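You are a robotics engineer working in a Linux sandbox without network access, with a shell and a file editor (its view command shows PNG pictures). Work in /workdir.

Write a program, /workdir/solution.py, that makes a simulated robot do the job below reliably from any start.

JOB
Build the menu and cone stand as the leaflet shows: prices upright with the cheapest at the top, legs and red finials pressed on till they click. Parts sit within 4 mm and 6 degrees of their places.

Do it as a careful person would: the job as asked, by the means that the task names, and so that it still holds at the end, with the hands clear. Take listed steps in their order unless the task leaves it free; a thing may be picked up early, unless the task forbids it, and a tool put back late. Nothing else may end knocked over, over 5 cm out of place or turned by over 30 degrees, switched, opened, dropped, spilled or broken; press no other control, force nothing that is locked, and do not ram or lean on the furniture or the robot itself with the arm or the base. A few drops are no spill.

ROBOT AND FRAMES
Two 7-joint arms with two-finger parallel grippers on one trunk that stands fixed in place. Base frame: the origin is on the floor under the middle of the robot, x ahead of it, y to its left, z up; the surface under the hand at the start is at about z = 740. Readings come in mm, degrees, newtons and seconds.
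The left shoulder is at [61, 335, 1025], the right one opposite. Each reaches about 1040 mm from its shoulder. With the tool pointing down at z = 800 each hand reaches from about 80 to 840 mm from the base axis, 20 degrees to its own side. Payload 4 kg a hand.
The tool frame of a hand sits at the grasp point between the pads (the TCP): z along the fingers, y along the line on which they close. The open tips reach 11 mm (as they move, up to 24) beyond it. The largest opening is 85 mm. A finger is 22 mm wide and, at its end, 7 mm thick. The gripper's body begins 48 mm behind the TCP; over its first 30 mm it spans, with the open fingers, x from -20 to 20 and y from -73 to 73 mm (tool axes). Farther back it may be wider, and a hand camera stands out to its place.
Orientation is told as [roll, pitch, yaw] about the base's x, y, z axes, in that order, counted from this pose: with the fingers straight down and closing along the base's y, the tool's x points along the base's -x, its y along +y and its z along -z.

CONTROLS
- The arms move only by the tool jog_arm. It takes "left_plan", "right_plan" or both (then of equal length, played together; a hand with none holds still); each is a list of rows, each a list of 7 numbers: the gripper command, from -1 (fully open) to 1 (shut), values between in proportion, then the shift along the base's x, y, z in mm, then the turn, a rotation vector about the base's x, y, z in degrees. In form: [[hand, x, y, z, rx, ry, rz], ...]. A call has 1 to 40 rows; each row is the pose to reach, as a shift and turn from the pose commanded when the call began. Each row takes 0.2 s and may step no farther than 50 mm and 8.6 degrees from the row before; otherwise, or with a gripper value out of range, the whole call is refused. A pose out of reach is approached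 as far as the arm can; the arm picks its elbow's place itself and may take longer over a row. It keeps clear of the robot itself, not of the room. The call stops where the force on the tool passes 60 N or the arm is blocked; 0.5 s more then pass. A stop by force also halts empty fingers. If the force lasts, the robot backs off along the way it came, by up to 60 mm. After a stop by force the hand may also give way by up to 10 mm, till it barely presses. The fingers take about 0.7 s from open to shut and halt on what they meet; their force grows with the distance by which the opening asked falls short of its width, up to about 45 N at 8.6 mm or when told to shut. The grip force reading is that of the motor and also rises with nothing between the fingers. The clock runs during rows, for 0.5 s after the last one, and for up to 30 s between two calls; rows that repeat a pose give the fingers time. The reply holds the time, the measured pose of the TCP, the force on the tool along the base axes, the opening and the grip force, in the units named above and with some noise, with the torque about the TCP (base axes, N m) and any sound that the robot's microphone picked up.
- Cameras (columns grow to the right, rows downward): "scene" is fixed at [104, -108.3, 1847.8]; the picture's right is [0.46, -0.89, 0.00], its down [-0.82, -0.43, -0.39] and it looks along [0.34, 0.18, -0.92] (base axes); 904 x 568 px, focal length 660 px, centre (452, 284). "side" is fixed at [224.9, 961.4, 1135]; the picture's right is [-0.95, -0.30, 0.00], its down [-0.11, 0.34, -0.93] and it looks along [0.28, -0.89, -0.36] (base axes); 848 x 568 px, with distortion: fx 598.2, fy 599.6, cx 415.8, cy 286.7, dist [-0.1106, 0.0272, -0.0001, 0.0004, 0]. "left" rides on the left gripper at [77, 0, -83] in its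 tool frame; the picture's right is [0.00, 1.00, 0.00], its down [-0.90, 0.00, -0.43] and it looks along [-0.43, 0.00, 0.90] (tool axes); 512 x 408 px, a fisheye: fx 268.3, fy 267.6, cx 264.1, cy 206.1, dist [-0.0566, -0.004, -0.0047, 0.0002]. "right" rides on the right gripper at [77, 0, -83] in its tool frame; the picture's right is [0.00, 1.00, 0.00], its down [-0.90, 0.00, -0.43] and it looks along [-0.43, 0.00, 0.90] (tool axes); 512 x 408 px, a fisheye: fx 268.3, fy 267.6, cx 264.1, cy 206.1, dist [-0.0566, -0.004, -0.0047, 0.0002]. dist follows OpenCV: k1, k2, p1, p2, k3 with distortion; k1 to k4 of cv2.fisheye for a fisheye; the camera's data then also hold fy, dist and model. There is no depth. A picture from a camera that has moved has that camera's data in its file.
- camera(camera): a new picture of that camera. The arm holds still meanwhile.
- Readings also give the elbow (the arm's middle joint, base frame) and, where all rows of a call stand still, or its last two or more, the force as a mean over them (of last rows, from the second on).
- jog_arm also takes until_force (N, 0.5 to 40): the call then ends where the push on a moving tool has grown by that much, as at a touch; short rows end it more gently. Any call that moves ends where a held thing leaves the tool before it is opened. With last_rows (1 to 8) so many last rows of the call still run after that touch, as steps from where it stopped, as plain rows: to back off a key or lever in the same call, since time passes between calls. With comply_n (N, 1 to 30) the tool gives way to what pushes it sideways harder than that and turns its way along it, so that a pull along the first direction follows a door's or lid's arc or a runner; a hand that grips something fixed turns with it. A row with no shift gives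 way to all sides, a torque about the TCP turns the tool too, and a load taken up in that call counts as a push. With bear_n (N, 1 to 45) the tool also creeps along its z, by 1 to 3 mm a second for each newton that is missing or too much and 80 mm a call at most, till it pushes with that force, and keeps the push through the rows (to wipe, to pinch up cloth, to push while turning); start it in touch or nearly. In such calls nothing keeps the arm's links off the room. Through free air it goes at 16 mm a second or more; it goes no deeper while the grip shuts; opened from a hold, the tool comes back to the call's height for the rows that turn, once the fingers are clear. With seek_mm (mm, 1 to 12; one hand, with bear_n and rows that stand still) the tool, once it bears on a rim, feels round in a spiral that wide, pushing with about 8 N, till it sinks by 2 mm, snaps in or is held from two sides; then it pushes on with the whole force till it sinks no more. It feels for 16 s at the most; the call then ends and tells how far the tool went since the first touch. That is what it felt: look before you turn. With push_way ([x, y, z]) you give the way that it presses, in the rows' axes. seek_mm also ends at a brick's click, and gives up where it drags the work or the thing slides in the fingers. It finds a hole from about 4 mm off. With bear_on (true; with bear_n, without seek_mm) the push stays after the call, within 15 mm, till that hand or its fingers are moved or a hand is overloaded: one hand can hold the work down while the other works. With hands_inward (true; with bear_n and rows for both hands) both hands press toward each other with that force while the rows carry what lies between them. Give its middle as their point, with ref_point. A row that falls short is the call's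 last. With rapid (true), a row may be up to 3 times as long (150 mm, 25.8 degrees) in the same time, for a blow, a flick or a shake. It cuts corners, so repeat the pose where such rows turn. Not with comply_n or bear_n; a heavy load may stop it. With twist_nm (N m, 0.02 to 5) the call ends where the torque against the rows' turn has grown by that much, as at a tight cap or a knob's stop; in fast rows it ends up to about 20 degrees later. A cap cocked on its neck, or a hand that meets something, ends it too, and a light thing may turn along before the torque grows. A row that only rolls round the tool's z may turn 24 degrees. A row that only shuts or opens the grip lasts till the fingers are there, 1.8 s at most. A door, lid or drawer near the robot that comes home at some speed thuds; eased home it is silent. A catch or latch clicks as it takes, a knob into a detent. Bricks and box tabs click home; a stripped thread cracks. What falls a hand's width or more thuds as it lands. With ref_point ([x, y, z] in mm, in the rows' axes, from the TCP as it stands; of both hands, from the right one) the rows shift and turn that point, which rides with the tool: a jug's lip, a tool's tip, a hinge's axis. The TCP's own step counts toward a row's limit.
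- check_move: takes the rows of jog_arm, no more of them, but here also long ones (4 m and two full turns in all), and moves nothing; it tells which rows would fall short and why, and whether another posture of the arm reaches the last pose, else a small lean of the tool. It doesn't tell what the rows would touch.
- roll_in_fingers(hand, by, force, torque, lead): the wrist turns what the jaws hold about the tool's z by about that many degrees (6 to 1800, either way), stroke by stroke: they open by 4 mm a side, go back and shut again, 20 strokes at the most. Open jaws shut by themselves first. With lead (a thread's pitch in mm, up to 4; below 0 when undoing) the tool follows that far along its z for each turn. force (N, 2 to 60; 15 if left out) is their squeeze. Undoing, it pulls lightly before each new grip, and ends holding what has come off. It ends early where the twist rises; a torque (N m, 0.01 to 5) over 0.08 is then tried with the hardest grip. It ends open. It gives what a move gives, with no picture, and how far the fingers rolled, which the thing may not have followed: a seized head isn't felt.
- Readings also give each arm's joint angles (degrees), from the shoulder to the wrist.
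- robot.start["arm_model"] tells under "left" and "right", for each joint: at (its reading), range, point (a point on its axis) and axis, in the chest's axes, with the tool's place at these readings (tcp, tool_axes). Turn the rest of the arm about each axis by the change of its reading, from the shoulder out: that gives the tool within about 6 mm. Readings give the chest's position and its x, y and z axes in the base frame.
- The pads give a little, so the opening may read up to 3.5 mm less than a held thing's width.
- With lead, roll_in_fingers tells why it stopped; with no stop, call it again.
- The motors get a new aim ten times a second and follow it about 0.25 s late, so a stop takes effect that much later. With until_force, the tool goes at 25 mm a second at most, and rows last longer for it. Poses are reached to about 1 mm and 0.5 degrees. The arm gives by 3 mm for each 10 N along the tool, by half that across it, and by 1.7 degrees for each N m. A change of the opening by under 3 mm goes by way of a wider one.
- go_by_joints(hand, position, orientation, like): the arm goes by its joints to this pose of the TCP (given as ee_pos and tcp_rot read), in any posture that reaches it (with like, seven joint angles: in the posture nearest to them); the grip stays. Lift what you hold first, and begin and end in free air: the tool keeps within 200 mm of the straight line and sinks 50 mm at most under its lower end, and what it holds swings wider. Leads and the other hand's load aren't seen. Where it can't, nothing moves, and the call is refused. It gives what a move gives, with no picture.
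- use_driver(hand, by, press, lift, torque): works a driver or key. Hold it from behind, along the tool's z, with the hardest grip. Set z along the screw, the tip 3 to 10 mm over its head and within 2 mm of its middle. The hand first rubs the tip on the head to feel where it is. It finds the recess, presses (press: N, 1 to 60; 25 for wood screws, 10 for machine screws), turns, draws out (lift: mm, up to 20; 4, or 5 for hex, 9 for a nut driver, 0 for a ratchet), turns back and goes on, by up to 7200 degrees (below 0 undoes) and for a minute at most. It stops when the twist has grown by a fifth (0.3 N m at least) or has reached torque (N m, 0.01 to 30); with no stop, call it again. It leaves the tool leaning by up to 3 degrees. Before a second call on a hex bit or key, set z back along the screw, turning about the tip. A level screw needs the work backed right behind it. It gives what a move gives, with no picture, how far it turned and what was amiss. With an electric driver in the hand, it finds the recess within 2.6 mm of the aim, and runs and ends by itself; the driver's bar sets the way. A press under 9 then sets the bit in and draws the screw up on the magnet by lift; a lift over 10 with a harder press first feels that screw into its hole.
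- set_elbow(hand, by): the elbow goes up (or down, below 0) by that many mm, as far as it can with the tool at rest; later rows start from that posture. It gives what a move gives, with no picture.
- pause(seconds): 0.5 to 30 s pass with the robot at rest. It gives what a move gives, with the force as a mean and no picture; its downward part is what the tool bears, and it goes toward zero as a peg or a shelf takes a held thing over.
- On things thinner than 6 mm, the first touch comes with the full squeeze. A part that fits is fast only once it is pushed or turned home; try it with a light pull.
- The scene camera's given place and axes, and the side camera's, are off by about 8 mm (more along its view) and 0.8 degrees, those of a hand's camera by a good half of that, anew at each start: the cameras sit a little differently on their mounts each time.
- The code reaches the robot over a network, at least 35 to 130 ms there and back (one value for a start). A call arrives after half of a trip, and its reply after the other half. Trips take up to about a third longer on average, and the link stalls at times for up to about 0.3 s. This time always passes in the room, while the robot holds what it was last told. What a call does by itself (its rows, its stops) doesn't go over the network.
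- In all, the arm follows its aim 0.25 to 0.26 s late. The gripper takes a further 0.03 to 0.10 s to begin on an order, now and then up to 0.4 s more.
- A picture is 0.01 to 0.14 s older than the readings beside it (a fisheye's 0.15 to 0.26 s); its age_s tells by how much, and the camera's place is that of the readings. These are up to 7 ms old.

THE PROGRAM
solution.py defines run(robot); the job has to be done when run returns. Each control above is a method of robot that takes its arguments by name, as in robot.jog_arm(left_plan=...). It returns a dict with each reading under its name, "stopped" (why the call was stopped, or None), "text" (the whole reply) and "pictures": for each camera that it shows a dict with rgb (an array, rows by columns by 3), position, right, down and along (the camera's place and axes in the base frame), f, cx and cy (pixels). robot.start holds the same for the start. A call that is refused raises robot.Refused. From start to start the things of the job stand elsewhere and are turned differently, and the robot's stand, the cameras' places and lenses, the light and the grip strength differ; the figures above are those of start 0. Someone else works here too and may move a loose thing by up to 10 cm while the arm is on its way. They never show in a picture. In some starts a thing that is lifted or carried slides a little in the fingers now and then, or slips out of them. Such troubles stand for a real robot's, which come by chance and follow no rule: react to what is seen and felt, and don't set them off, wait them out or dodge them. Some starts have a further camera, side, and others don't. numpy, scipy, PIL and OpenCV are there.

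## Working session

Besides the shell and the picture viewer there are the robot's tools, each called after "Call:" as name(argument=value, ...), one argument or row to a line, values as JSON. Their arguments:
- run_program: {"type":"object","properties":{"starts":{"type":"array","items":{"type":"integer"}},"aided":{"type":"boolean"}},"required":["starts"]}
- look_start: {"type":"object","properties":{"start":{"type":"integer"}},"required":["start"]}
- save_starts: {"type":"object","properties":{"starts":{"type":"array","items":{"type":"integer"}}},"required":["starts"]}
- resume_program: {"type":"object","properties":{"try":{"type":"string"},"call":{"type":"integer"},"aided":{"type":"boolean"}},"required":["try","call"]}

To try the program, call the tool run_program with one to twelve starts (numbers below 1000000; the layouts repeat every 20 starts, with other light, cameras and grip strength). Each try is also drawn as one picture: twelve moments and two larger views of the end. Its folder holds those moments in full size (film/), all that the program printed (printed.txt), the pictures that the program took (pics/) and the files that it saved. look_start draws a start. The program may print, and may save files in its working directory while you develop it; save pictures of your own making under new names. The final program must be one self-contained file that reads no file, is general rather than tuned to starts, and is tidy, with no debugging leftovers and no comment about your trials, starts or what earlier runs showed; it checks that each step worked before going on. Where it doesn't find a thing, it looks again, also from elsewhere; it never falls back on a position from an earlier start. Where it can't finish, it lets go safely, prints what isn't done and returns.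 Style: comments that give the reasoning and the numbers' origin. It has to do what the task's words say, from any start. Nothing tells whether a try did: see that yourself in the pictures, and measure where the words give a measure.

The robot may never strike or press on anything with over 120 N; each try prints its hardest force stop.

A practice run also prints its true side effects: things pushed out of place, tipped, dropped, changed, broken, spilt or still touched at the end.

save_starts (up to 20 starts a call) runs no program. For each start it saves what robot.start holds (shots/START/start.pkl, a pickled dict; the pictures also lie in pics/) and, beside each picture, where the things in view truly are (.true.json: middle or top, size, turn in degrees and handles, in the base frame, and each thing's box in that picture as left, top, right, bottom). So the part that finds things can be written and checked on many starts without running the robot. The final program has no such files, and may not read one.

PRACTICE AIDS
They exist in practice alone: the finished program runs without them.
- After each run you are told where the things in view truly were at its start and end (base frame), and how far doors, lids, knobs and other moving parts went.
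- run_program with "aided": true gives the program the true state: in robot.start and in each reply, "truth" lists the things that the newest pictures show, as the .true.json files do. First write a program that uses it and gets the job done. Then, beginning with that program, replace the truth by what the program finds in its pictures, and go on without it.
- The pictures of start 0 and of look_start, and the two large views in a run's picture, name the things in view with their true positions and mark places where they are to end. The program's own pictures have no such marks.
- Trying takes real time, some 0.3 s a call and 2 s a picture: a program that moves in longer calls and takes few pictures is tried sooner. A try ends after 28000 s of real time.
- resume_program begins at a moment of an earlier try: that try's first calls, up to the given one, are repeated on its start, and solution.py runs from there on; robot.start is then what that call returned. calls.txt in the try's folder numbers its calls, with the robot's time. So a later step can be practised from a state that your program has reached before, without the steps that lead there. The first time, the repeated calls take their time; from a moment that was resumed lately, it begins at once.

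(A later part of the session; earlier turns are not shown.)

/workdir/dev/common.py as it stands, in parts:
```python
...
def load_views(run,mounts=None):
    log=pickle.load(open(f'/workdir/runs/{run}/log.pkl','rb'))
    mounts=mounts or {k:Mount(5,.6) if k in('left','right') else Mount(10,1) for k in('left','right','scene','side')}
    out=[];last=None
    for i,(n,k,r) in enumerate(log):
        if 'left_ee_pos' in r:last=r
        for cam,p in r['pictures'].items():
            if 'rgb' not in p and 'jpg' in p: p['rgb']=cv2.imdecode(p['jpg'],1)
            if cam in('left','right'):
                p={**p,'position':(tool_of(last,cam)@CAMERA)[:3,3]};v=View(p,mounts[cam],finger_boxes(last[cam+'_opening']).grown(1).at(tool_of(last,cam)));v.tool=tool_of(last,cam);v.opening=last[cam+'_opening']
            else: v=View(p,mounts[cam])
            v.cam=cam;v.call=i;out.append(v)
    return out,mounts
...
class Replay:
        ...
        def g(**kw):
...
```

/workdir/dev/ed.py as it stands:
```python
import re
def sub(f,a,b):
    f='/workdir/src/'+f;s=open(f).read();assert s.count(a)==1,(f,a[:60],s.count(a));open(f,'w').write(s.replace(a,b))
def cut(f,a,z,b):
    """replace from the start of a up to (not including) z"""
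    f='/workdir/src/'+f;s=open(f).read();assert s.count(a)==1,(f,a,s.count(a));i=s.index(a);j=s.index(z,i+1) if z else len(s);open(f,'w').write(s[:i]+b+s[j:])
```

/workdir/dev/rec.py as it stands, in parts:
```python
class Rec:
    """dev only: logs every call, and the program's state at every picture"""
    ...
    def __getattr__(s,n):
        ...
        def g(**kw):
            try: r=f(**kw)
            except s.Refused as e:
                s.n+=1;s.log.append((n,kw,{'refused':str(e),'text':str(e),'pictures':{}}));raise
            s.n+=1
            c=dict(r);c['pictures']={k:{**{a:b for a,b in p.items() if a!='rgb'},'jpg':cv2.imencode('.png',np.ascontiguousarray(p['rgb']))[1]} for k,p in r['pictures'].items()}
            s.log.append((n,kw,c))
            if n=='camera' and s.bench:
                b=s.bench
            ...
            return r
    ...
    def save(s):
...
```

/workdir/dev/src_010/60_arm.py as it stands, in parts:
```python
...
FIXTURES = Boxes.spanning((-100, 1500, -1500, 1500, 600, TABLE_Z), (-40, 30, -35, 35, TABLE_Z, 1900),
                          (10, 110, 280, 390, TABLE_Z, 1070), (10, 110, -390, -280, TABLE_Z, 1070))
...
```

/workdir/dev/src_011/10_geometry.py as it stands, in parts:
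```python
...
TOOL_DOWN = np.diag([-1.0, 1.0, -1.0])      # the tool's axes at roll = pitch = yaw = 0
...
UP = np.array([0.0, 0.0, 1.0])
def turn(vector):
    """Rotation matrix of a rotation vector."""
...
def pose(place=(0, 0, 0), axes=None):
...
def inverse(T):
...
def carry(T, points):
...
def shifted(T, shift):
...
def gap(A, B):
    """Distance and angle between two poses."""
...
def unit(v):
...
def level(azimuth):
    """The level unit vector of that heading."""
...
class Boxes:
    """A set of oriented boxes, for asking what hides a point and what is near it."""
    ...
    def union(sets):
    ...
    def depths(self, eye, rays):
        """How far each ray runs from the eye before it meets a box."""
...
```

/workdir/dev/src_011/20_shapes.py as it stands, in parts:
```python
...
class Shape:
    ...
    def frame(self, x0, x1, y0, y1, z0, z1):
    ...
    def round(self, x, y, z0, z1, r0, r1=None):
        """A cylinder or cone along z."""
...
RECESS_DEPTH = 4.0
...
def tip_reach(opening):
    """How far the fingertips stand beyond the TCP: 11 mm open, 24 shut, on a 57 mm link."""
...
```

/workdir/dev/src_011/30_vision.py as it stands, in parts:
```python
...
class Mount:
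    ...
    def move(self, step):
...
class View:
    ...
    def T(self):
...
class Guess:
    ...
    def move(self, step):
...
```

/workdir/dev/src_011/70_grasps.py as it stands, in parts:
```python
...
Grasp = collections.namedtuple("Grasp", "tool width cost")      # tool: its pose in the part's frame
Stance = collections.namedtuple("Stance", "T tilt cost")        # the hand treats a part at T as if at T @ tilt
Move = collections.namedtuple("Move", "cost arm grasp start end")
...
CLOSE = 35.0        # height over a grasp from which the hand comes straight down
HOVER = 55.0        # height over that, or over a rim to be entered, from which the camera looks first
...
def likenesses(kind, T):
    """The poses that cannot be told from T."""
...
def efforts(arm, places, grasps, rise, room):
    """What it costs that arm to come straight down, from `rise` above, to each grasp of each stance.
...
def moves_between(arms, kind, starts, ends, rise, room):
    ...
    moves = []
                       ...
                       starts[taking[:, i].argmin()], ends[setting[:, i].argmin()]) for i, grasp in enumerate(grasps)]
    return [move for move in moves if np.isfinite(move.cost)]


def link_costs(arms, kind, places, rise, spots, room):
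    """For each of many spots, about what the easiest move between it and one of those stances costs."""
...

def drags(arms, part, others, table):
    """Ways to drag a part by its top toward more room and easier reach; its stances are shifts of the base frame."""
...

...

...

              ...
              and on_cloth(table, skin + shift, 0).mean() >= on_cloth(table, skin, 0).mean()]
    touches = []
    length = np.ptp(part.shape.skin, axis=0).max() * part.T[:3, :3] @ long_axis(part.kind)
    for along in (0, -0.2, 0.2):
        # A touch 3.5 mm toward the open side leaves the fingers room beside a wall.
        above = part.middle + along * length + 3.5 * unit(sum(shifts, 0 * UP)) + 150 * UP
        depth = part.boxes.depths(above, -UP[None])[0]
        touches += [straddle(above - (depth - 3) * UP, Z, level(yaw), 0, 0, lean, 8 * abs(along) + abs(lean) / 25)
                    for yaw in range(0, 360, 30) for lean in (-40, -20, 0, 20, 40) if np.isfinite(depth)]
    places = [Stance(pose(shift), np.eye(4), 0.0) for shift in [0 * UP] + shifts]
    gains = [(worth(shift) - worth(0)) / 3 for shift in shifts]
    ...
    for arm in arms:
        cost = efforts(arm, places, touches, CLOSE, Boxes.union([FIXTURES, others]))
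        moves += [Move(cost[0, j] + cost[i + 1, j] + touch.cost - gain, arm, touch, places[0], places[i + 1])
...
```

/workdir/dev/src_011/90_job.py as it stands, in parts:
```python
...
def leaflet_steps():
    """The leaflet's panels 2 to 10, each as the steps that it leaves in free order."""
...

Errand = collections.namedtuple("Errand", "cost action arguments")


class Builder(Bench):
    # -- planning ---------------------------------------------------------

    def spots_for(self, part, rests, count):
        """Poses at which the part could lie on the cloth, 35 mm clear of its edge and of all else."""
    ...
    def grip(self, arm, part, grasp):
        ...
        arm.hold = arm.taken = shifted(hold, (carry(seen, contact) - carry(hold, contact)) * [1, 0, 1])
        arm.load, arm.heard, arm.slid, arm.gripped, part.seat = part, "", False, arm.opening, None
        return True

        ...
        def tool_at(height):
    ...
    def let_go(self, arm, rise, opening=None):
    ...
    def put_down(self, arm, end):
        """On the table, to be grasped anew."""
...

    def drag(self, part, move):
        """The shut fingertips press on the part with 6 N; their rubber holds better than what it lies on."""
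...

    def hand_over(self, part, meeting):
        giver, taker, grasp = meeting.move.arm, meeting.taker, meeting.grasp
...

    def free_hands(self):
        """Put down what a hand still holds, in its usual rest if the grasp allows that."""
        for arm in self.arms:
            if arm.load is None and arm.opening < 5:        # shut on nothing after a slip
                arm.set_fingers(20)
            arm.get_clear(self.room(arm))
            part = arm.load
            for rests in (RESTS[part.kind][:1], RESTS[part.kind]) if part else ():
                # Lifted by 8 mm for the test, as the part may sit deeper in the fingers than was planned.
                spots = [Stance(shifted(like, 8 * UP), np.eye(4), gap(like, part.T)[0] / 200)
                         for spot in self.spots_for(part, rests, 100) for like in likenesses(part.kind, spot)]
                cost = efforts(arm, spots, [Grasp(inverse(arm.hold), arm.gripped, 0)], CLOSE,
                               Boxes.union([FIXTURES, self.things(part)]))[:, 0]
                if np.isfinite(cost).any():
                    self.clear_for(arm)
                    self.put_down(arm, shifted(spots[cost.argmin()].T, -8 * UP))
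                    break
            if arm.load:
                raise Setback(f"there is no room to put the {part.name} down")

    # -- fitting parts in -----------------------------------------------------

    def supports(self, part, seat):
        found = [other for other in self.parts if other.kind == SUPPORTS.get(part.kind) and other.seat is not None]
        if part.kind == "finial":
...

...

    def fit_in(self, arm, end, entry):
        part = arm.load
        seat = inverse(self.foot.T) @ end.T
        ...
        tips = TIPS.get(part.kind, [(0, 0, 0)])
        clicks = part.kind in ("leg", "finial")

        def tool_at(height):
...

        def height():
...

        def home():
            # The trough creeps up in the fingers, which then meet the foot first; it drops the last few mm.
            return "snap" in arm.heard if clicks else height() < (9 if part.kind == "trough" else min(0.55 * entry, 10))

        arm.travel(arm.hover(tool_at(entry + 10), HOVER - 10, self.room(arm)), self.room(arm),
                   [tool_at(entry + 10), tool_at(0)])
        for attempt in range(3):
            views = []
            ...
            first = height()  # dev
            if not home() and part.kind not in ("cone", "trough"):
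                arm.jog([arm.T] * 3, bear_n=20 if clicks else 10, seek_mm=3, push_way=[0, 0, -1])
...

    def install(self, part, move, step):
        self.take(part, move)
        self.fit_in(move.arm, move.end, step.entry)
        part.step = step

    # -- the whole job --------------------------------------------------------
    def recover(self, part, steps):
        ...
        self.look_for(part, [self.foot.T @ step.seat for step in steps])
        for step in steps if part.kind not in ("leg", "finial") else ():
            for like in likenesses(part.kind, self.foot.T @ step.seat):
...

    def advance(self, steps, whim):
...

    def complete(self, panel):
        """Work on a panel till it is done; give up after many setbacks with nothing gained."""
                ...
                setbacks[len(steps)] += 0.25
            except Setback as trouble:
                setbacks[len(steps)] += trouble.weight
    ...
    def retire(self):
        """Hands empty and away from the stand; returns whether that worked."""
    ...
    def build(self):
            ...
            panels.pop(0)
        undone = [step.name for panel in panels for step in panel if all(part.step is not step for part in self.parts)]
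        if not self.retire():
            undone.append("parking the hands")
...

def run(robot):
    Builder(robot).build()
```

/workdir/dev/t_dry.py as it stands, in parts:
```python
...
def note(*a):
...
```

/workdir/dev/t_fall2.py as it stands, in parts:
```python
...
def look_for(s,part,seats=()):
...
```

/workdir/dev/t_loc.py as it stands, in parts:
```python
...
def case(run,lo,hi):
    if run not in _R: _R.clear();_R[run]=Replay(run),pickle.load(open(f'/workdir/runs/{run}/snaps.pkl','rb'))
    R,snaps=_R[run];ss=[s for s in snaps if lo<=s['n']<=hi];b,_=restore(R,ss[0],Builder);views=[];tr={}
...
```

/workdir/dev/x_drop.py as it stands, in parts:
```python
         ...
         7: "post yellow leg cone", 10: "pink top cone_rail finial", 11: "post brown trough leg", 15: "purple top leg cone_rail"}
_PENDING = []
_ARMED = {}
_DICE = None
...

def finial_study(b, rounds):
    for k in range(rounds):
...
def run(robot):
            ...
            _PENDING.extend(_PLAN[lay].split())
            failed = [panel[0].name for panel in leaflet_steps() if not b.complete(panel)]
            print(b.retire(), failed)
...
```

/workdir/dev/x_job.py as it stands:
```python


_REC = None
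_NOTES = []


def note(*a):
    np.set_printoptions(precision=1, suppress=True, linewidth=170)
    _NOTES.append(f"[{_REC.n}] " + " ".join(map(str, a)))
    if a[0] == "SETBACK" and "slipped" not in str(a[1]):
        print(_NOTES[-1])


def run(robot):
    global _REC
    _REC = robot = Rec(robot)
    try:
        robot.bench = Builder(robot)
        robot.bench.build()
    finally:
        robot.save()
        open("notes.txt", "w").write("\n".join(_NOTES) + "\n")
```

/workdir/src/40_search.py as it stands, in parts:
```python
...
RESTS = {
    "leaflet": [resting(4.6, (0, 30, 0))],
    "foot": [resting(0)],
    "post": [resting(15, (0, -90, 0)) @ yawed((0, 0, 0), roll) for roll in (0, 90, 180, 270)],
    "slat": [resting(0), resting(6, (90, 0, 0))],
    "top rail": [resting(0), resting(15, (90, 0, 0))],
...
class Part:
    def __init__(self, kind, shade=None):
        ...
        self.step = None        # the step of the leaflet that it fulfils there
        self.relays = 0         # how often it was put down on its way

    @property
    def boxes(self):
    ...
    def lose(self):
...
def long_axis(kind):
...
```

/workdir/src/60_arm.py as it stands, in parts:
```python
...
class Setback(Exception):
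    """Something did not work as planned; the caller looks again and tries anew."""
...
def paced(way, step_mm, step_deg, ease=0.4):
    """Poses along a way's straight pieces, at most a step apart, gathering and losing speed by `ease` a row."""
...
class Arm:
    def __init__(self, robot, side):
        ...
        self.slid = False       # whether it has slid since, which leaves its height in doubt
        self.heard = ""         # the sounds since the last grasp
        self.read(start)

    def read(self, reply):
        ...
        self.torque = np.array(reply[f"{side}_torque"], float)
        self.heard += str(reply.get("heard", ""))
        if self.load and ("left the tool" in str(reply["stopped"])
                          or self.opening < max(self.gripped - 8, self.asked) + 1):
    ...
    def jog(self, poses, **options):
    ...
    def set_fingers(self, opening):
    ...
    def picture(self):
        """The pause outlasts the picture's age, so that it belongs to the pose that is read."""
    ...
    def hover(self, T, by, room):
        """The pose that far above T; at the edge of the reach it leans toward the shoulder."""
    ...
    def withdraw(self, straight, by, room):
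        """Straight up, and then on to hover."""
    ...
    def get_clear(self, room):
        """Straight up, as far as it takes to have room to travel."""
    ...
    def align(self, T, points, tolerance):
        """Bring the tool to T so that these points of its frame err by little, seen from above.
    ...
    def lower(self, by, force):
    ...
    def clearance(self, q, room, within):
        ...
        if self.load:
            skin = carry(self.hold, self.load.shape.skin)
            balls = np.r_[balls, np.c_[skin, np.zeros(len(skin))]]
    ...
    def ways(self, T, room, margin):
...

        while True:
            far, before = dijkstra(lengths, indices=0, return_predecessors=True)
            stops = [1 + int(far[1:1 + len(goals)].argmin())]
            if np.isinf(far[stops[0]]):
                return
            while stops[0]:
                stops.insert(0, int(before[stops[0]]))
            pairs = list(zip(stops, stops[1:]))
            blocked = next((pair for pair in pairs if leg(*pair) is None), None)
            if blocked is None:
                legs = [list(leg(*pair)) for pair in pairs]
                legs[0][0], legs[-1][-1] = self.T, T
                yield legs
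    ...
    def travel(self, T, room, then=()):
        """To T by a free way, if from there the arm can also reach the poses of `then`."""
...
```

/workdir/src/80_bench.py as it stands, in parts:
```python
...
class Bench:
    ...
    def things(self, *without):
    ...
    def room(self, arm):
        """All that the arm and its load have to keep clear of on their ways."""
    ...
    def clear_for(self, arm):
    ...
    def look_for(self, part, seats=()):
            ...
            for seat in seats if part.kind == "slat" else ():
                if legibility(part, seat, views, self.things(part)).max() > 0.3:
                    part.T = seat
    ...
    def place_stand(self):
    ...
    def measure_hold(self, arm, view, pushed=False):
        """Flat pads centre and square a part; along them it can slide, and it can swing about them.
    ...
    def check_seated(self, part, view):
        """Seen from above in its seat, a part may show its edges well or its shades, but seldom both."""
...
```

```bash
cd /workdir; export OMP_NUM_THREADS=1 OPENBLAS_NUM_THREADS=1; cat > /tmp/e.py <<'EOF'
exec(open('/workdir/dev/ed.py').read())
sub('80_bench.py','.max() > 0.3:','.max() > 0.25:')
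sub('60_arm.py','''        self.heard = ""         # the sounds since the last grasp
''','''        self.sounds = collections.Counter()     # how often its microphone has heard each
''')
sub('60_arm.py','''        self.heard += str(reply.get("heard", ""))
''','''        self.sounds.update(str(reply.get("heard", "")).split(", "))
''')
cut('70_grasps.py','def drags(','    skin = carry','''def touches(boxes, place, cost=0.0):
    """Poses of the shut hand, as grasps in the base frame, with its lowest edge 3 mm over the boxes' top at a place."""
    above = place + 300 * UP
    depth = boxes.depths(above, -UP[None])[0]
    found = []
    for yaw, lean in itertools.product(range(0, 360, 30), (-40, -25, -12, 0, 12, 25, 40) if depth < 600 else ()):
        axes = turn(yaw * UP) @ turn(lean * Y) @ TOOL_DOWN
        edge = np.array([-10 * np.sign(lean), 0, tip_reach(0)])
        found.append(Grasp(pose(above - (depth - 3) * UP - axes @ edge, axes), 0, cost + abs(lean) / 25))
    return found


def drags(arms, part, others, table):
    """Ways to drag a part by its top toward more room and easier reach; its stances are shifts of the base frame."""
''')
cut('70_grasps.py','    touches = []\n','    places = [Stance','''    length = np.ptp(part.shape.skin, axis=0).max() * part.T[:3, :3] @ long_axis(part.kind)
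    # A touch 3.5 mm toward the open side leaves the fingers room beside a wall.
    tips = [tip for along in (0, -0.2, 0.2) for tip in touches(
        part.boxes, part.middle + along * length + 3.5 * unit(sum(shifts, 0 * UP)), 8 * abs(along))]
''')
cut('70_grasps.py','        cost = efforts(arm, places, touches','    return [move for move in moves if np.isfinite(move.cost)]\n\n\nzzz' if 0 else None,'''        cost = efforts(arm, places, tips, CLOSE, Boxes.union([FIXTURES, others]))
        moves += [Move(cost[0, j] + cost[i + 1, j] + tip.cost - gain, arm, tip, places[0], places[i + 1])
                  for i, gain in enumerate(gains) for j, tip in enumerate(tips)]
    return [move for move in moves if np.isfinite(move.cost)]


''')
sub('40_search.py','''        self.relays = 0         # how often it was put down on its way
''','''        self.relays = 0         # how often it was put down on its way
        self.clicked = False    # whether it has been heard to click on
''')
sub('90_job.py','''Errand = collections''','''CLICKING = ("leg", "finial")

Errand = collections''')
sub('90_job.py','''        arm.load, arm.heard, arm.slid, arm.gripped, part.seat = part, "", False, arm.opening, None
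''','''        arm.load, arm.slid, arm.gripped, part.seat = part, False, arm.opening, None
''')
cut('90_job.py','    def drag(','    def hand_over','''    def touch(self, arm, tool, force, then=()):
        """Come down with shut fingers till they push with that force; returns whether they met anything."""
        self.clear_for(arm)
        arm.asked = 0
        arm.travel(arm.hover(shifted(tool, CLOSE * UP), HOVER, self.room(arm)), self.room(arm), [tool, *then])
        arm.align(shifted(tool, 7 * UP), [(0, 0, 20)], 1.2)
        return arm.lower(28, force)

    def drag(self, part, move):
        """The fingertips press on the part with 6 N; their rubber holds better than what it lies on."""
        arm, tool = move.arm, move.grasp.tool
        if self.touch(arm, tool, 3, [move.end.T @ tool]):
            arm.jog(paced([arm.T, move.end.T @ arm.T], 4, 4), bear_n=6, push_way=[0, 0, -1])
        part.lose()
        arm.withdraw(CLOSE, HOVER, self.room(arm))

''')
sub('90_job.py','''        clicks = part.kind in ("leg", "finial")
''','''        clicks, snaps = part.kind in CLICKING, self.heard("snap")
''')
cut('90_job.py','        def home():','        arm.travel(arm.hover(tool_at(entry + 10)','''        def home():
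            if clicks:
                return self.heard("snap") > snaps
            # The trough creeps up in the fingers, which then meet the foot first; it drops the last few mm.
            return height() < (9 if part.kind == "trough" else min(0.55 * entry, 10))

''')
cut('90_job.py','''            if not home() and part.kind not in ("cone", "trough"):''','''    def install(''','''            if part.kind == "trough":
                # A search with a push would drive it up between the pads, so it is tried a little to each side.
                for way in [level(azimuth) for azimuth in (90, 270, 0, 180, 45, 225, 135, 315)] + [0 * UP]:
                    if 2 < height() < 7:
                        arm.align(shifted(tool_at(entry + 4), 1.8 * self.foot.T[:3, :3] @ way), carry(arm.hold, tips), 0.5)
                        arm.lower(height() + 4, 4)
            elif not home() and part.kind != "cone":
                arm.jog([arm.T] * 3, bear_n=20 if clicks else 10, seek_mm=3, push_way=[0, 0, -1])
                if not (clicks and home()):
                    arm.lower(max(height(), 0) + 8, 6)
            if clicks and not home() and height() < entry / 2:
                arm.lower(30, 15)
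                # Without a click it has slid up in the fingers: either on its pin, or stuck on top of it.
                self.measure_hold(arm, arm.picture(), pushed=True)
            note("in", home(), f"al {error:.1f} h {first:.1f} {height():.1f}", self.heard("snap"), self.heard("pop"), "stand", [f"{g.firmness:.2f}" for g in guesses], guesses[0].change[[0, 1, 5]])  # dev
            if home() or clicks and height() < entry / 2:
                break
            arm.withdraw(entry + 12 - height(), HOVER - 10, self.room(arm))
        else:
            part.missed = part.middle
            raise Setback(f"the {part.name} does not go in")
        self.let_go(arm, min(entry + 10, 120))
        part.seat, part.T, part.clicked = seat, self.foot.T @ seat, clicks and home()
        if not clicks:
            self.check_seated(part, arm.picture())

    def heard(self, sound):
        return sum(arm.sounds[sound] for arm in self.arms)

    def loose_joints(self):
        """Each snap is a joint made. Each pop is one come apart again, which a jolt or a twist can do."""
        seated = sum(part.kind in CLICKING and part.seat is not None for part in self.parts)
        return seated - self.heard("snap") + self.heard("pop")

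    def press(self, part, force):
        """Push on a leg or a finial from above. Unlike a grip, the fingertips cannot twist it off again."""
        tips = touches(self.stand, part.middle)
        cost = np.array([efforts(arm, [Stance(np.eye(4), np.eye(4), 0.0)], tips, CLOSE,
                                 Boxes.union([FIXTURES, self.things()]))[0] + [tip.cost for tip in tips]
                         + math.dist(arm.T[:3, 3], part.middle) / 300 for arm in self.arms])
        if np.isinf(cost).all():
            return
        side, i = np.unravel_index(cost.argmin(), cost.shape)
        arm, snaps = self.arms[side], self.heard("snap")
        met = self.touch(arm, tips[i].tool, force)
        note("press", part.name, force, met, arm.T[2, 3] - tips[i].tool[2, 3], self.heard("snap"), self.heard("pop"))  # dev
        arm.withdraw(CLOSE, HOVER, self.room(arm))
        part.clicked |= self.heard("snap") > snaps

    def press_home(self):
        """While joints are loose, press on one after the other, beginning under the hand."""
        joints = [part for part in self.parts if part.kind in CLICKING and part.seat is not None]
        joints.sort(key=lambda part: min(math.dist(arm.T[:3, 3], part.middle) for arm in self.arms))
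        for force, part in itertools.product((15, 30), joints):
            if not part.clicked or self.loose_joints() > self.stubborn + sum(not other.clicked for other in joints):
                self.press(part, force)
        for part in joints:
            if not part.clicked:
                part.lose()
                raise Setback(f"the {part.name} does not click on")
        self.stubborn = self.loose_joints()

''')
sub('90_job.py','''class Builder(Bench):
''','''class Builder(Bench):
    stubborn = 0        # joints that have come apart and would not click on again

''')
sub('90_job.py','''if part.kind not in ("leg", "finial") else ():''','''if part.kind not in CLICKING else ():''')
cut('90_job.py','        while True:\n            steps =','            except Setback as trouble','''        while True:
            steps = self.open_steps(panel)
            if setbacks[len(steps)] > 7:
                return not steps
            try:
                self.free_hands()
                self.press_home()
                if not steps:
                    return True
                self.advance(steps, 0.7 * int(setbacks[len(steps)]))
                setbacks[len(steps)] += 0.25
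''')
sub('90_job.py','''    def complete(self''','''    def open_steps(self, panel):
        return [step for step in panel if all(part.step is not step for part in self.parts)]

    def complete(self''')
sub('90_job.py','''        undone = [step.name for panel in panels for step in panel if all(part.step is not step for part in self.parts)]
''','''        undone = [step.name for panel in panels for step in self.open_steps(panel)]
        if self.loose_joints() > 0:
            undone.append("a leg or finial has come loose")
''')
EOF
python3 /tmp/e.py; sed -i 's/return s.rep(heard=.snap.)/return s.rep(heard="snap" if "until_force" in k and (a.asked==0 and not a.load or a.load and a.load.kind in CLICKING and a.T[2,3]>800) else "")/' dev/t_dry.py; timeout 300 python3 dev/t_dry.py 005_start0; python3 - <<'EOF'
import pickle,glob,collections
c=collections.Counter()
for f in glob.glob('/workdir/runs/01[01]_*/log.pkl'):
    for n,k,r in pickle.load(open(f,'rb')):
        if 'heard' in r: c[n,r['heard']]+=1
print(c)
EOF
```

```text
The stand is built.
005_start0 [] rows s 617.7 54
Counter({('jog_arm', 'snap'): 66, ('jog_arm', 'thud'): 34, ('jog_arm', 'pop'): 4, ('jog_arm', 'thud, thud'): 4, ('jog_arm', 'pop, snap'): 1})
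```

```bash
cd /workdir; export OMP_NUM_THREADS=1 OPENBLAS_NUM_THREADS=1; cat > /tmp/e.py <<'EOF'
exec(open('/workdir/dev/ed.py').read())
sub('90_job.py','''        self.let_go(arm, min(entry + 10, 120))
        part.seat, part.T, part.clicked = seat, self.foot.T @ seat, clicks and home()
''','''        part.seat, part.step, part.clicked = seat, step, clicks and home()
        self.place_stand()
        self.let_go(arm, min(entry + 10, 120))
''')
sub('90_job.py','''    def fit_in(self, arm, end, entry):
''','''    def fit_in(self, arm, end, entry, step=None):
''')
sub('90_job.py','''        self.fit_in(move.arm, move.end, step.entry)
        part.step = step
''','''        self.fit_in(move.arm, move.end, step.entry, step)
''')
sub('90_job.py','''        arm, snaps = self.arms[side], self.heard("snap")
''','''        arm = self.arms[side]
''')
sub('90_job.py','''        part.clicked |= self.heard("snap") > snaps
''','')
cut('90_job.py','        for force, part in itertools.product((15, 30)','        self.stubborn = self.loose','''        for part, force in itertools.product(joints, (15, 30)):
            if self.loose_joints() > self.stubborn:
                self.press(part, force)
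        for part in joints:
            if self.loose_joints() > self.stubborn and not part.clicked:
                part.lose()
                raise Setback(f"the {part.name} does not click on")
            part.clicked = True
''')
EOF
python3 /tmp/e.py; cat > dev/mk_resume.py <<'EOF'
# mk_resume.py run:call:panels ... -> dev/x_resume.py
import pickle,sys,base64,zlib,numpy as np
def plain(x):
    if isinstance(x,np.ndarray): return x.tolist()
    if isinstance(x,(list,tuple)): return [plain(v) for v in x]
    if isinstance(x,dict): return {k:plain(v) for k,v in x.items()}
    return x.item() if isinstance(x,np.generic) else x
out={}
for a in sys.argv[1:]:
    run,call,n=a.split(':');call=int(call);log=pickle.load(open(f'/workdir/runs/{run}/log.pkl','rb'));snaps=pickle.load(open(f'/workdir/runs/{run}/snaps.pkl','rb'))
    s=next(s for s in snaps if s['n']>call);st={k:v for k,v in log[0][2].items() if k not in('pictures','truth')}
    last=next(r for n_,k,r in log[call::-1] if 'left_ee_pos' in r)
    heard=', '.join(str(r['heard']) for _,_,r in log[:call+1] if r.get('heard'))
    out[round(last['t'])]=plain(dict(s=s,start=st,last={k:v for k,v in last.items() if k not in('pictures','truth','heard')},heard=heard,n=int(n)))
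    print(a,last['t'],heard)
open('/workdir/dev/x_resume.py','w').write('\n_STATES = '+repr(out)+'''


def run(robot):
    global _REC
    d = _STATES[min(_STATES, key=lambda t: abs(t - robot.start["t"]))]
    _REC = robot = Rec(robot)
    robot.start = {**d["start"], **d["last"], **robot.start, "heard": ""}
    robot.log[0] = ("start", {}, robot.start)
    b = robot.bench = Builder(robot)
    s = d["s"]
    A = lambda x: None if x is None else np.array(x)
    panels = leaflet_steps()
    for p, (_, T, seat, _) in zip(b.parts, s["parts"]):
        p.T, p.seat = A(T), A(seat)
        if seat is not None:
            p.step = next((st for pa in panels for st in pa if st.name == p.name and gap(st.seat, p.seat)[0] < 3), None)
            p.clicked = True
    for a, x, c in zip(b.arms, s["arms"], s["cloth"]):
        a.mount.move(A(x[-1]))
        a.mount.cloth, a.asked = A(c), round(a.opening)
    b.arms[0].sounds.update(d["heard"].split(", "))
    b.table = A(s["table"]).reshape(-1, 2)
    try:
        todo = [pa for pa in panels if b.open_steps(pa)][:d["n"]]
        print([b.complete(pa) for pa in [[]] + todo], b.retire(), b.loose_joints())
    finally:
        robot.save()
        open("notes.txt", "w").write("\\n".join(_NOTES) + "\\n")
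        print("\\n".join(l[:90] for l in _NOTES if " press " in l or " in " in l))
''')
EOF
python3 dev/mk_resume.py 011_start119:410:0 011_start114:455:0 011_start107:336:1 011_start101:467:1; dev/build.sh dev/rec.py dev/x_job.py dev/x_resume.py; sed -n '408,413p' runs/011_start119/calls.txt | cut -c1-100
```

```text
011_start119:410:0 649.9 snap, snap, pop, snap, pop
011_start114:455:0 723.7 snap, thud, snap, pop
011_start107:336:1 545.3 
011_start101:467:1 737.9 snap, snap, snap, snap
2522 solution.py
408 646.6 s jog_arm
409 648.1 s jog_arm
410 649.9 s jog_arm
411 653.9 s check_move
412 659.6 s jog_arm
413 660.7 s pause
```

Call:
resume_program(
  try="011_start119",
  call=410,
)

```text
start 119: the program ran to its end; ended at 684 s after 27 calls; force stops 0; side effects: none; picture: runs/012_start119/film.png
truly, at the start (base frame, mm): menu stand foot middle [686.0, -174.0, 763.0], turned -167.0 degrees; grooved post middle [642.0, -454.0, 755.0], turned 94.0 degrees; grooved post middle [531.0, -419.0, 755.0], turned 80.0 degrees; white price slat middle [462.0, 226.0, 751.0], turned -81.0 degrees; yellow price slat middle [673.0, 222.0, 751.0], turned -103.0 degrees; orange price slat middle [341.0, 236.0, 751.0], turned 81.0 degrees; purple price slat middle [524.0, 212.0, 751.0], turned -89.0 degrees; brown price slat middle [402.0, 191.0, 751.0], turned 82.0 degrees; pink price slat middle [579.0, 253.0, 751.0], turned -88.0 degrees; top rail middle [567.0, 70.0, 768.0], turned 3.0 degrees; steel drip trough middle [442.0, -381.0, 748.0], turned -89.0 degrees; cone rail middle [809.0, -424.0, 747.0], turned 29.0 degrees; card cone middle [398.0, -25.0, 755.0], turned -90.0 degrees; card cone middle [399.0, -117.0, 755.0], turned -90.0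 degrees; card cone middle [399.0, -209.0, 755.0], turned -90.0 degrees; red finial middle [453.0, -519.0, 752.0], turned 47.0 degrees
truly, at the end (base frame, mm): menu stand foot middle [685.0, -173.0, 763.0], turned -167.0 degrees; grooved post middle [799.0, -201.0, 864.0], turned -167.0 degrees; grooved post middle [595.0, -247.0, 864.0], turned 13.0 degrees; white price slat middle [697.0, -223.0, 893.0], turned -167.0 degrees; yellow price slat middle [697.0, -223.0, 871.0], turned -167.0 degrees; orange price slat middle [698.0, -223.0, 849.0], turned 13.0 degrees; purple price slat middle [696.0, -224.0, 827.0], turned -167.0 degrees; brown price slat middle [402.0, 191.0, 751.0], turned 82.0 degrees; pink price slat middle [579.0, 253.0, 751.0], turned -88.0 degrees; top rail middle [696.0, -224.0, 978.0], turned 13.0 degrees; steel drip trough middle [442.0, -381.0, 748.0], turned -89.0 degrees; cone rail middle [809.0, -424.0, 747.0], turned 29.0 degrees; card cone middle [398.0, -25.0, 755.0], turned -90.0 degrees; card cone middle [399.0, -117.0, 755.0], turned -90.0 degrees; card cone middle [399.0, -209.0, 755.0], turned -90.0 degrees; red finial middle [582.0, -439.0, 752.0], turned -136.0 degrees
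[True] True 1
[6] press finial 15 False -14.831239642428045 3 2
[12] press finial 30 False -14.53123964242809 3 2
[17] press finial 15 False -15.243746713904443 3 2
[22] press finial 30 False -15.243746713904443 3 2
```

Call:
resume_program(
  try="011_start107",
  call=336,
)

```text
start 107: the program ran to its end; ended at 646 s after 50 calls; force stops 0; side effects: ms finial0 is still touched; picture: runs/013_start107/film.png
truly, at the start (base frame, mm): menu stand foot middle [544.0, -154.0, 763.0], turned 5.0 degrees; grooved post middle [493.0, -427.0, 755.0], turned 91.0 degrees; grooved post middle [435.0, -426.0, 755.0], turned 94.0 degrees; white price slat middle [329.0, 244.0, 751.0], turned -82.0 degrees; yellow price slat middle [494.0, 307.0, 751.0], turned -72.0 degrees; orange price slat middle [277.0, 260.0, 751.0], turned -84.0 degrees; purple price slat middle [377.0, 292.0, 751.0], turned -87.0 degrees; brown price slat middle [226.0, 245.0, 751.0], turned 97.0 degrees; pink price slat middle [600.0, 253.0, 751.0], turned 87.0 degrees; top rail middle [507.0, 61.0, 768.0], turned 31.0 degrees; steel drip trough middle [344.0, -322.0, 748.0], turned -100.0 degrees; cone rail middle [654.0, -405.0, 747.0], turned -149.0 degrees; card cone middle [298.0, 25.0, 755.0], turned -90.0 degrees; card cone middle [298.0, -67.0, 755.0], turned -90.0 degrees; card cone middle [298.0, -159.0, 755.0], turned -90.0 degrees; red finial middle [269.0, -370.0, 752.0], turned 127.0 degrees
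truly, at the end (base frame, mm): menu stand foot middle [544.0, -154.0, 763.0], turned 5.0 degrees; grooved post middle [644.0, -93.0, 864.0], turned -174.0 degrees; grooved post middle [435.0, -111.0, 864.0], turned 6.0 degrees; white price slat middle [540.0, -102.0, 937.0], turned -175.0 degrees; yellow price slat middle [540.0, -102.0, 915.0], turned 5.0 degrees; orange price slat middle [540.0, -102.0, 893.0], turned -175.0 degrees; purple price slat middle [540.0, -102.0, 871.0], turned -175.0 degrees; brown price slat middle [539.0, -102.0, 849.0], turned 5.0 degrees; pink price slat middle [539.0, -102.0, 827.0], turned -175.0 degrees; top rail middle [539.0, -102.0, 978.0], turned -175.0 degrees; steel drip trough middle [344.0, -322.0, 748.0], turned -100.0 degrees; cone rail middle [654.0, -405.0, 747.0], turned -149.0 degrees; card cone middle [298.0, 25.0, 755.0], turned -90.0 degrees; card cone middle [298.0, -67.0, 755.0], turned -90.0 degrees; card cone middle [298.0, -159.0, 755.0], turned -90.0 degrees; red finial middle [435.0, -112.0, 1048.0], turned 40.0 degrees
[50] SETBACK the finial does not go in
[50] SETBACK there is no room to put the finial down
[50] SETBACK there is no room to put the finial down
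[50] SETBACK there is no room to put the finial down
[50] SETBACK there is no room to put the finial down
[50] SETBACK there is no room to put the finial down
[50] SETBACK there is no room to put the finial down
[50] SETBACK there is no room to put the finial down
[True, False] False 0
[28] in False al 0.3 h 12.9 8.7 0 0 stand ['0.38', '0.22'] [-0.1  0.2  0. ]
[39] in False al 0.4 h 8.9 8.5 0 0 stand ['0.39', '0.28'] [ 0.1  0.  -0. ]
[49] in False al 0.2 h 8.6 8.6 0 0 stand ['0.39', '0.52'] [-0.1  0.2  0.1]
```

```bash
cd /workdir; export OMP_NUM_THREADS=1 OPENBLAS_NUM_THREADS=1; cat > /tmp/e.py <<'EOF'
exec(open('/workdir/dev/ed.py').read())
sub('90_job.py','''            if clicks and not home() and height() < entry / 2:
''','''            if not home() and on_pin():
''')
sub('90_job.py','''            if home() or clicks and height() < entry / 2:
''','''            if home() or on_pin():
''')
sub('90_job.py','''        arm.travel(arm.hover(tool_at(entry + 10)''','''        def on_pin():
            return clicks and height() < entry - 4

        arm.travel(arm.hover(tool_at(entry + 10)''')
cut('90_job.py','    def free_hands(','    # -- fitting parts in','''    def free_hands(self):
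        for arm in self.arms:
            if arm.load is None and arm.opening < 5:        # shut on nothing after a slip
                arm.set_fingers(20)
            arm.get_clear(self.room(arm))
            if arm.load:
                self.clear_for(arm)
                self.put_down(arm, self.place_for_load(arm))

    def place_for_load(self, arm):
        """A free pose on the table: in the part's usual rest if the grasp allows that, else in another, else as held."""
        part = arm.load
        as_held = pose((0, 0, -(part.shape.skin @ part.T[2, :3]).min()), part.T[:3, :3])
        # The poses are tested a little higher up, as the part may sit deeper in the fingers than was planned.
        for rests, lift in ((RESTS[part.kind][:1], 8), (RESTS[part.kind], 8), (RESTS[part.kind] + [as_held], 24)):
            spots = [Stance(shifted(like, lift * UP), np.eye(4), gap(like, part.T)[0] / 200 + abs(like[2] - part.T[2])[:3].sum())
                     for spot in self.spots_for(part, rests, 100) for like in likenesses(part.kind, spot)]
            cost = efforts(arm, spots, [Grasp(inverse(arm.hold), arm.gripped, 0)], CLOSE,
                           Boxes.union([FIXTURES, self.things(part)]))[:, 0]
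            if np.isfinite(cost).any():
                return shifted(spots[cost.argmin()].T, -lift * UP)
        raise Setback(f"there is no room to put the {part.name} down")

''')
EOF
python3 /tmp/e.py; sed -i 's/ + abs(like\[2\] - part.T\[2\])\[:3\].sum())/)/' src/90_job.py
python3 - <<'EOF'
s=open('/workdir/dev/x_drop.py').read()
i=s.index('_PLAN = ');j=s.index('_PENDING = ')
s=s[:i]+'''_PLAN = {0: "post brown finial cone", 3: "pink top leg cone cone", 4: "brown finial finial trough", 6: "post post pink cone_rail",
         9: "pink brown top leg", 12: "post finial leg cone", 15: "brown top trough cone_rail", 18: "pink leg cone cone", 14: "post top finial cone_rail"}
'''+s[j:]
i=s.index('def finial_study');j=s.index('def run(')
s=s[:i]+'''_let_go = Builder.let_go
_goal = Builder.goal
_OFF = np.zeros(3)


def let_go(self, arm, rise, opening=None):
    p = arm.load
    if p and p.kind in CLICKING and p.seat is not None and _DICE.random() < 0.8:
        arm.jog(paced([arm.T, shifted(arm.T, 7 * UP)], 2.5, 4))
        note("PULLED", p.name, self.heard("snap"), self.heard("pop"))
    _let_go(self, arm, rise, opening)


def goal(self, seat, entry, supports):
    return shifted(_goal(self, seat, entry, supports), _OFF * (entry == RECESS_DEPTH))


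def click_study(b):
    Builder.let_go, Builder.goal = let_go, goal
    _OFF[:] = 2.3 * level(_DICE.random() * 360)
    P = leaflet_steps()
    print([b.complete(P[i]) for i in (0, 7, 8, 9, 10, 11)], b.loose_joints(), b.foot.T[:3, :3].T @ _OFF)
    b.press(next(p for p in b.parts if p.kind == "leg"), 15)
    for name in ("pink slat", "cone", "white slat"):
        part = next(p for p in b.parts if p.name == name)
        try:
            b.free_hands()
            move = min(drags(b.arms, part, b.things(part), b.table), key=lambda m: m.cost)
            before = part.middle
            b.drag(part, move)
            b.free_hands()
            b.look_for(part)
            note("DRAGGED", name, move.end.T[:2, 3], part.middle - before, part.T[2, :3])
        except (Setback, ValueError) as e:
            note("SETBACK", e)


'''+s[j:]
i=s.index('            failed = [');j=s.index('    finally')
s=s[:i]+'''            P = leaflet_steps()
            failed = next((pa[0].name for pa in P[:3] + P[7:] if not b.complete(pa)), None)
            print(b.retire(), failed, b.loose_joints())
        else:
            click_study(b)
'''+s[j:]
open('/workdir/dev/x_drop.py','w').write(s)
EOF
sed -i 's/if a\[0\] == "SETBACK" and "slipped" not in str(a\[1\]):/if a[0] == "SETBACK" and "slipped" not in str(a[1]) and (len(_NOTES) < 2 or str(a[1]) not in _NOTES[-2]):/' dev/x_job.py
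timeout 300 python3 dev/t_dry.py 006_start19 & (K=03 timeout 300 python3 dev/t_fall2.py 005_start0 | cut -c1-150); wait; dev/build.sh dev/rec.py dev/x_job.py dev/x_drop.py
```

```text
The stand is built.
006_start19 [] rows s 603.0 72
start0 0 True 31  drag 47.9|[-45.   0.]|(4, 4)| hand_over 2.0| install 0.0
2602 solution.py
```

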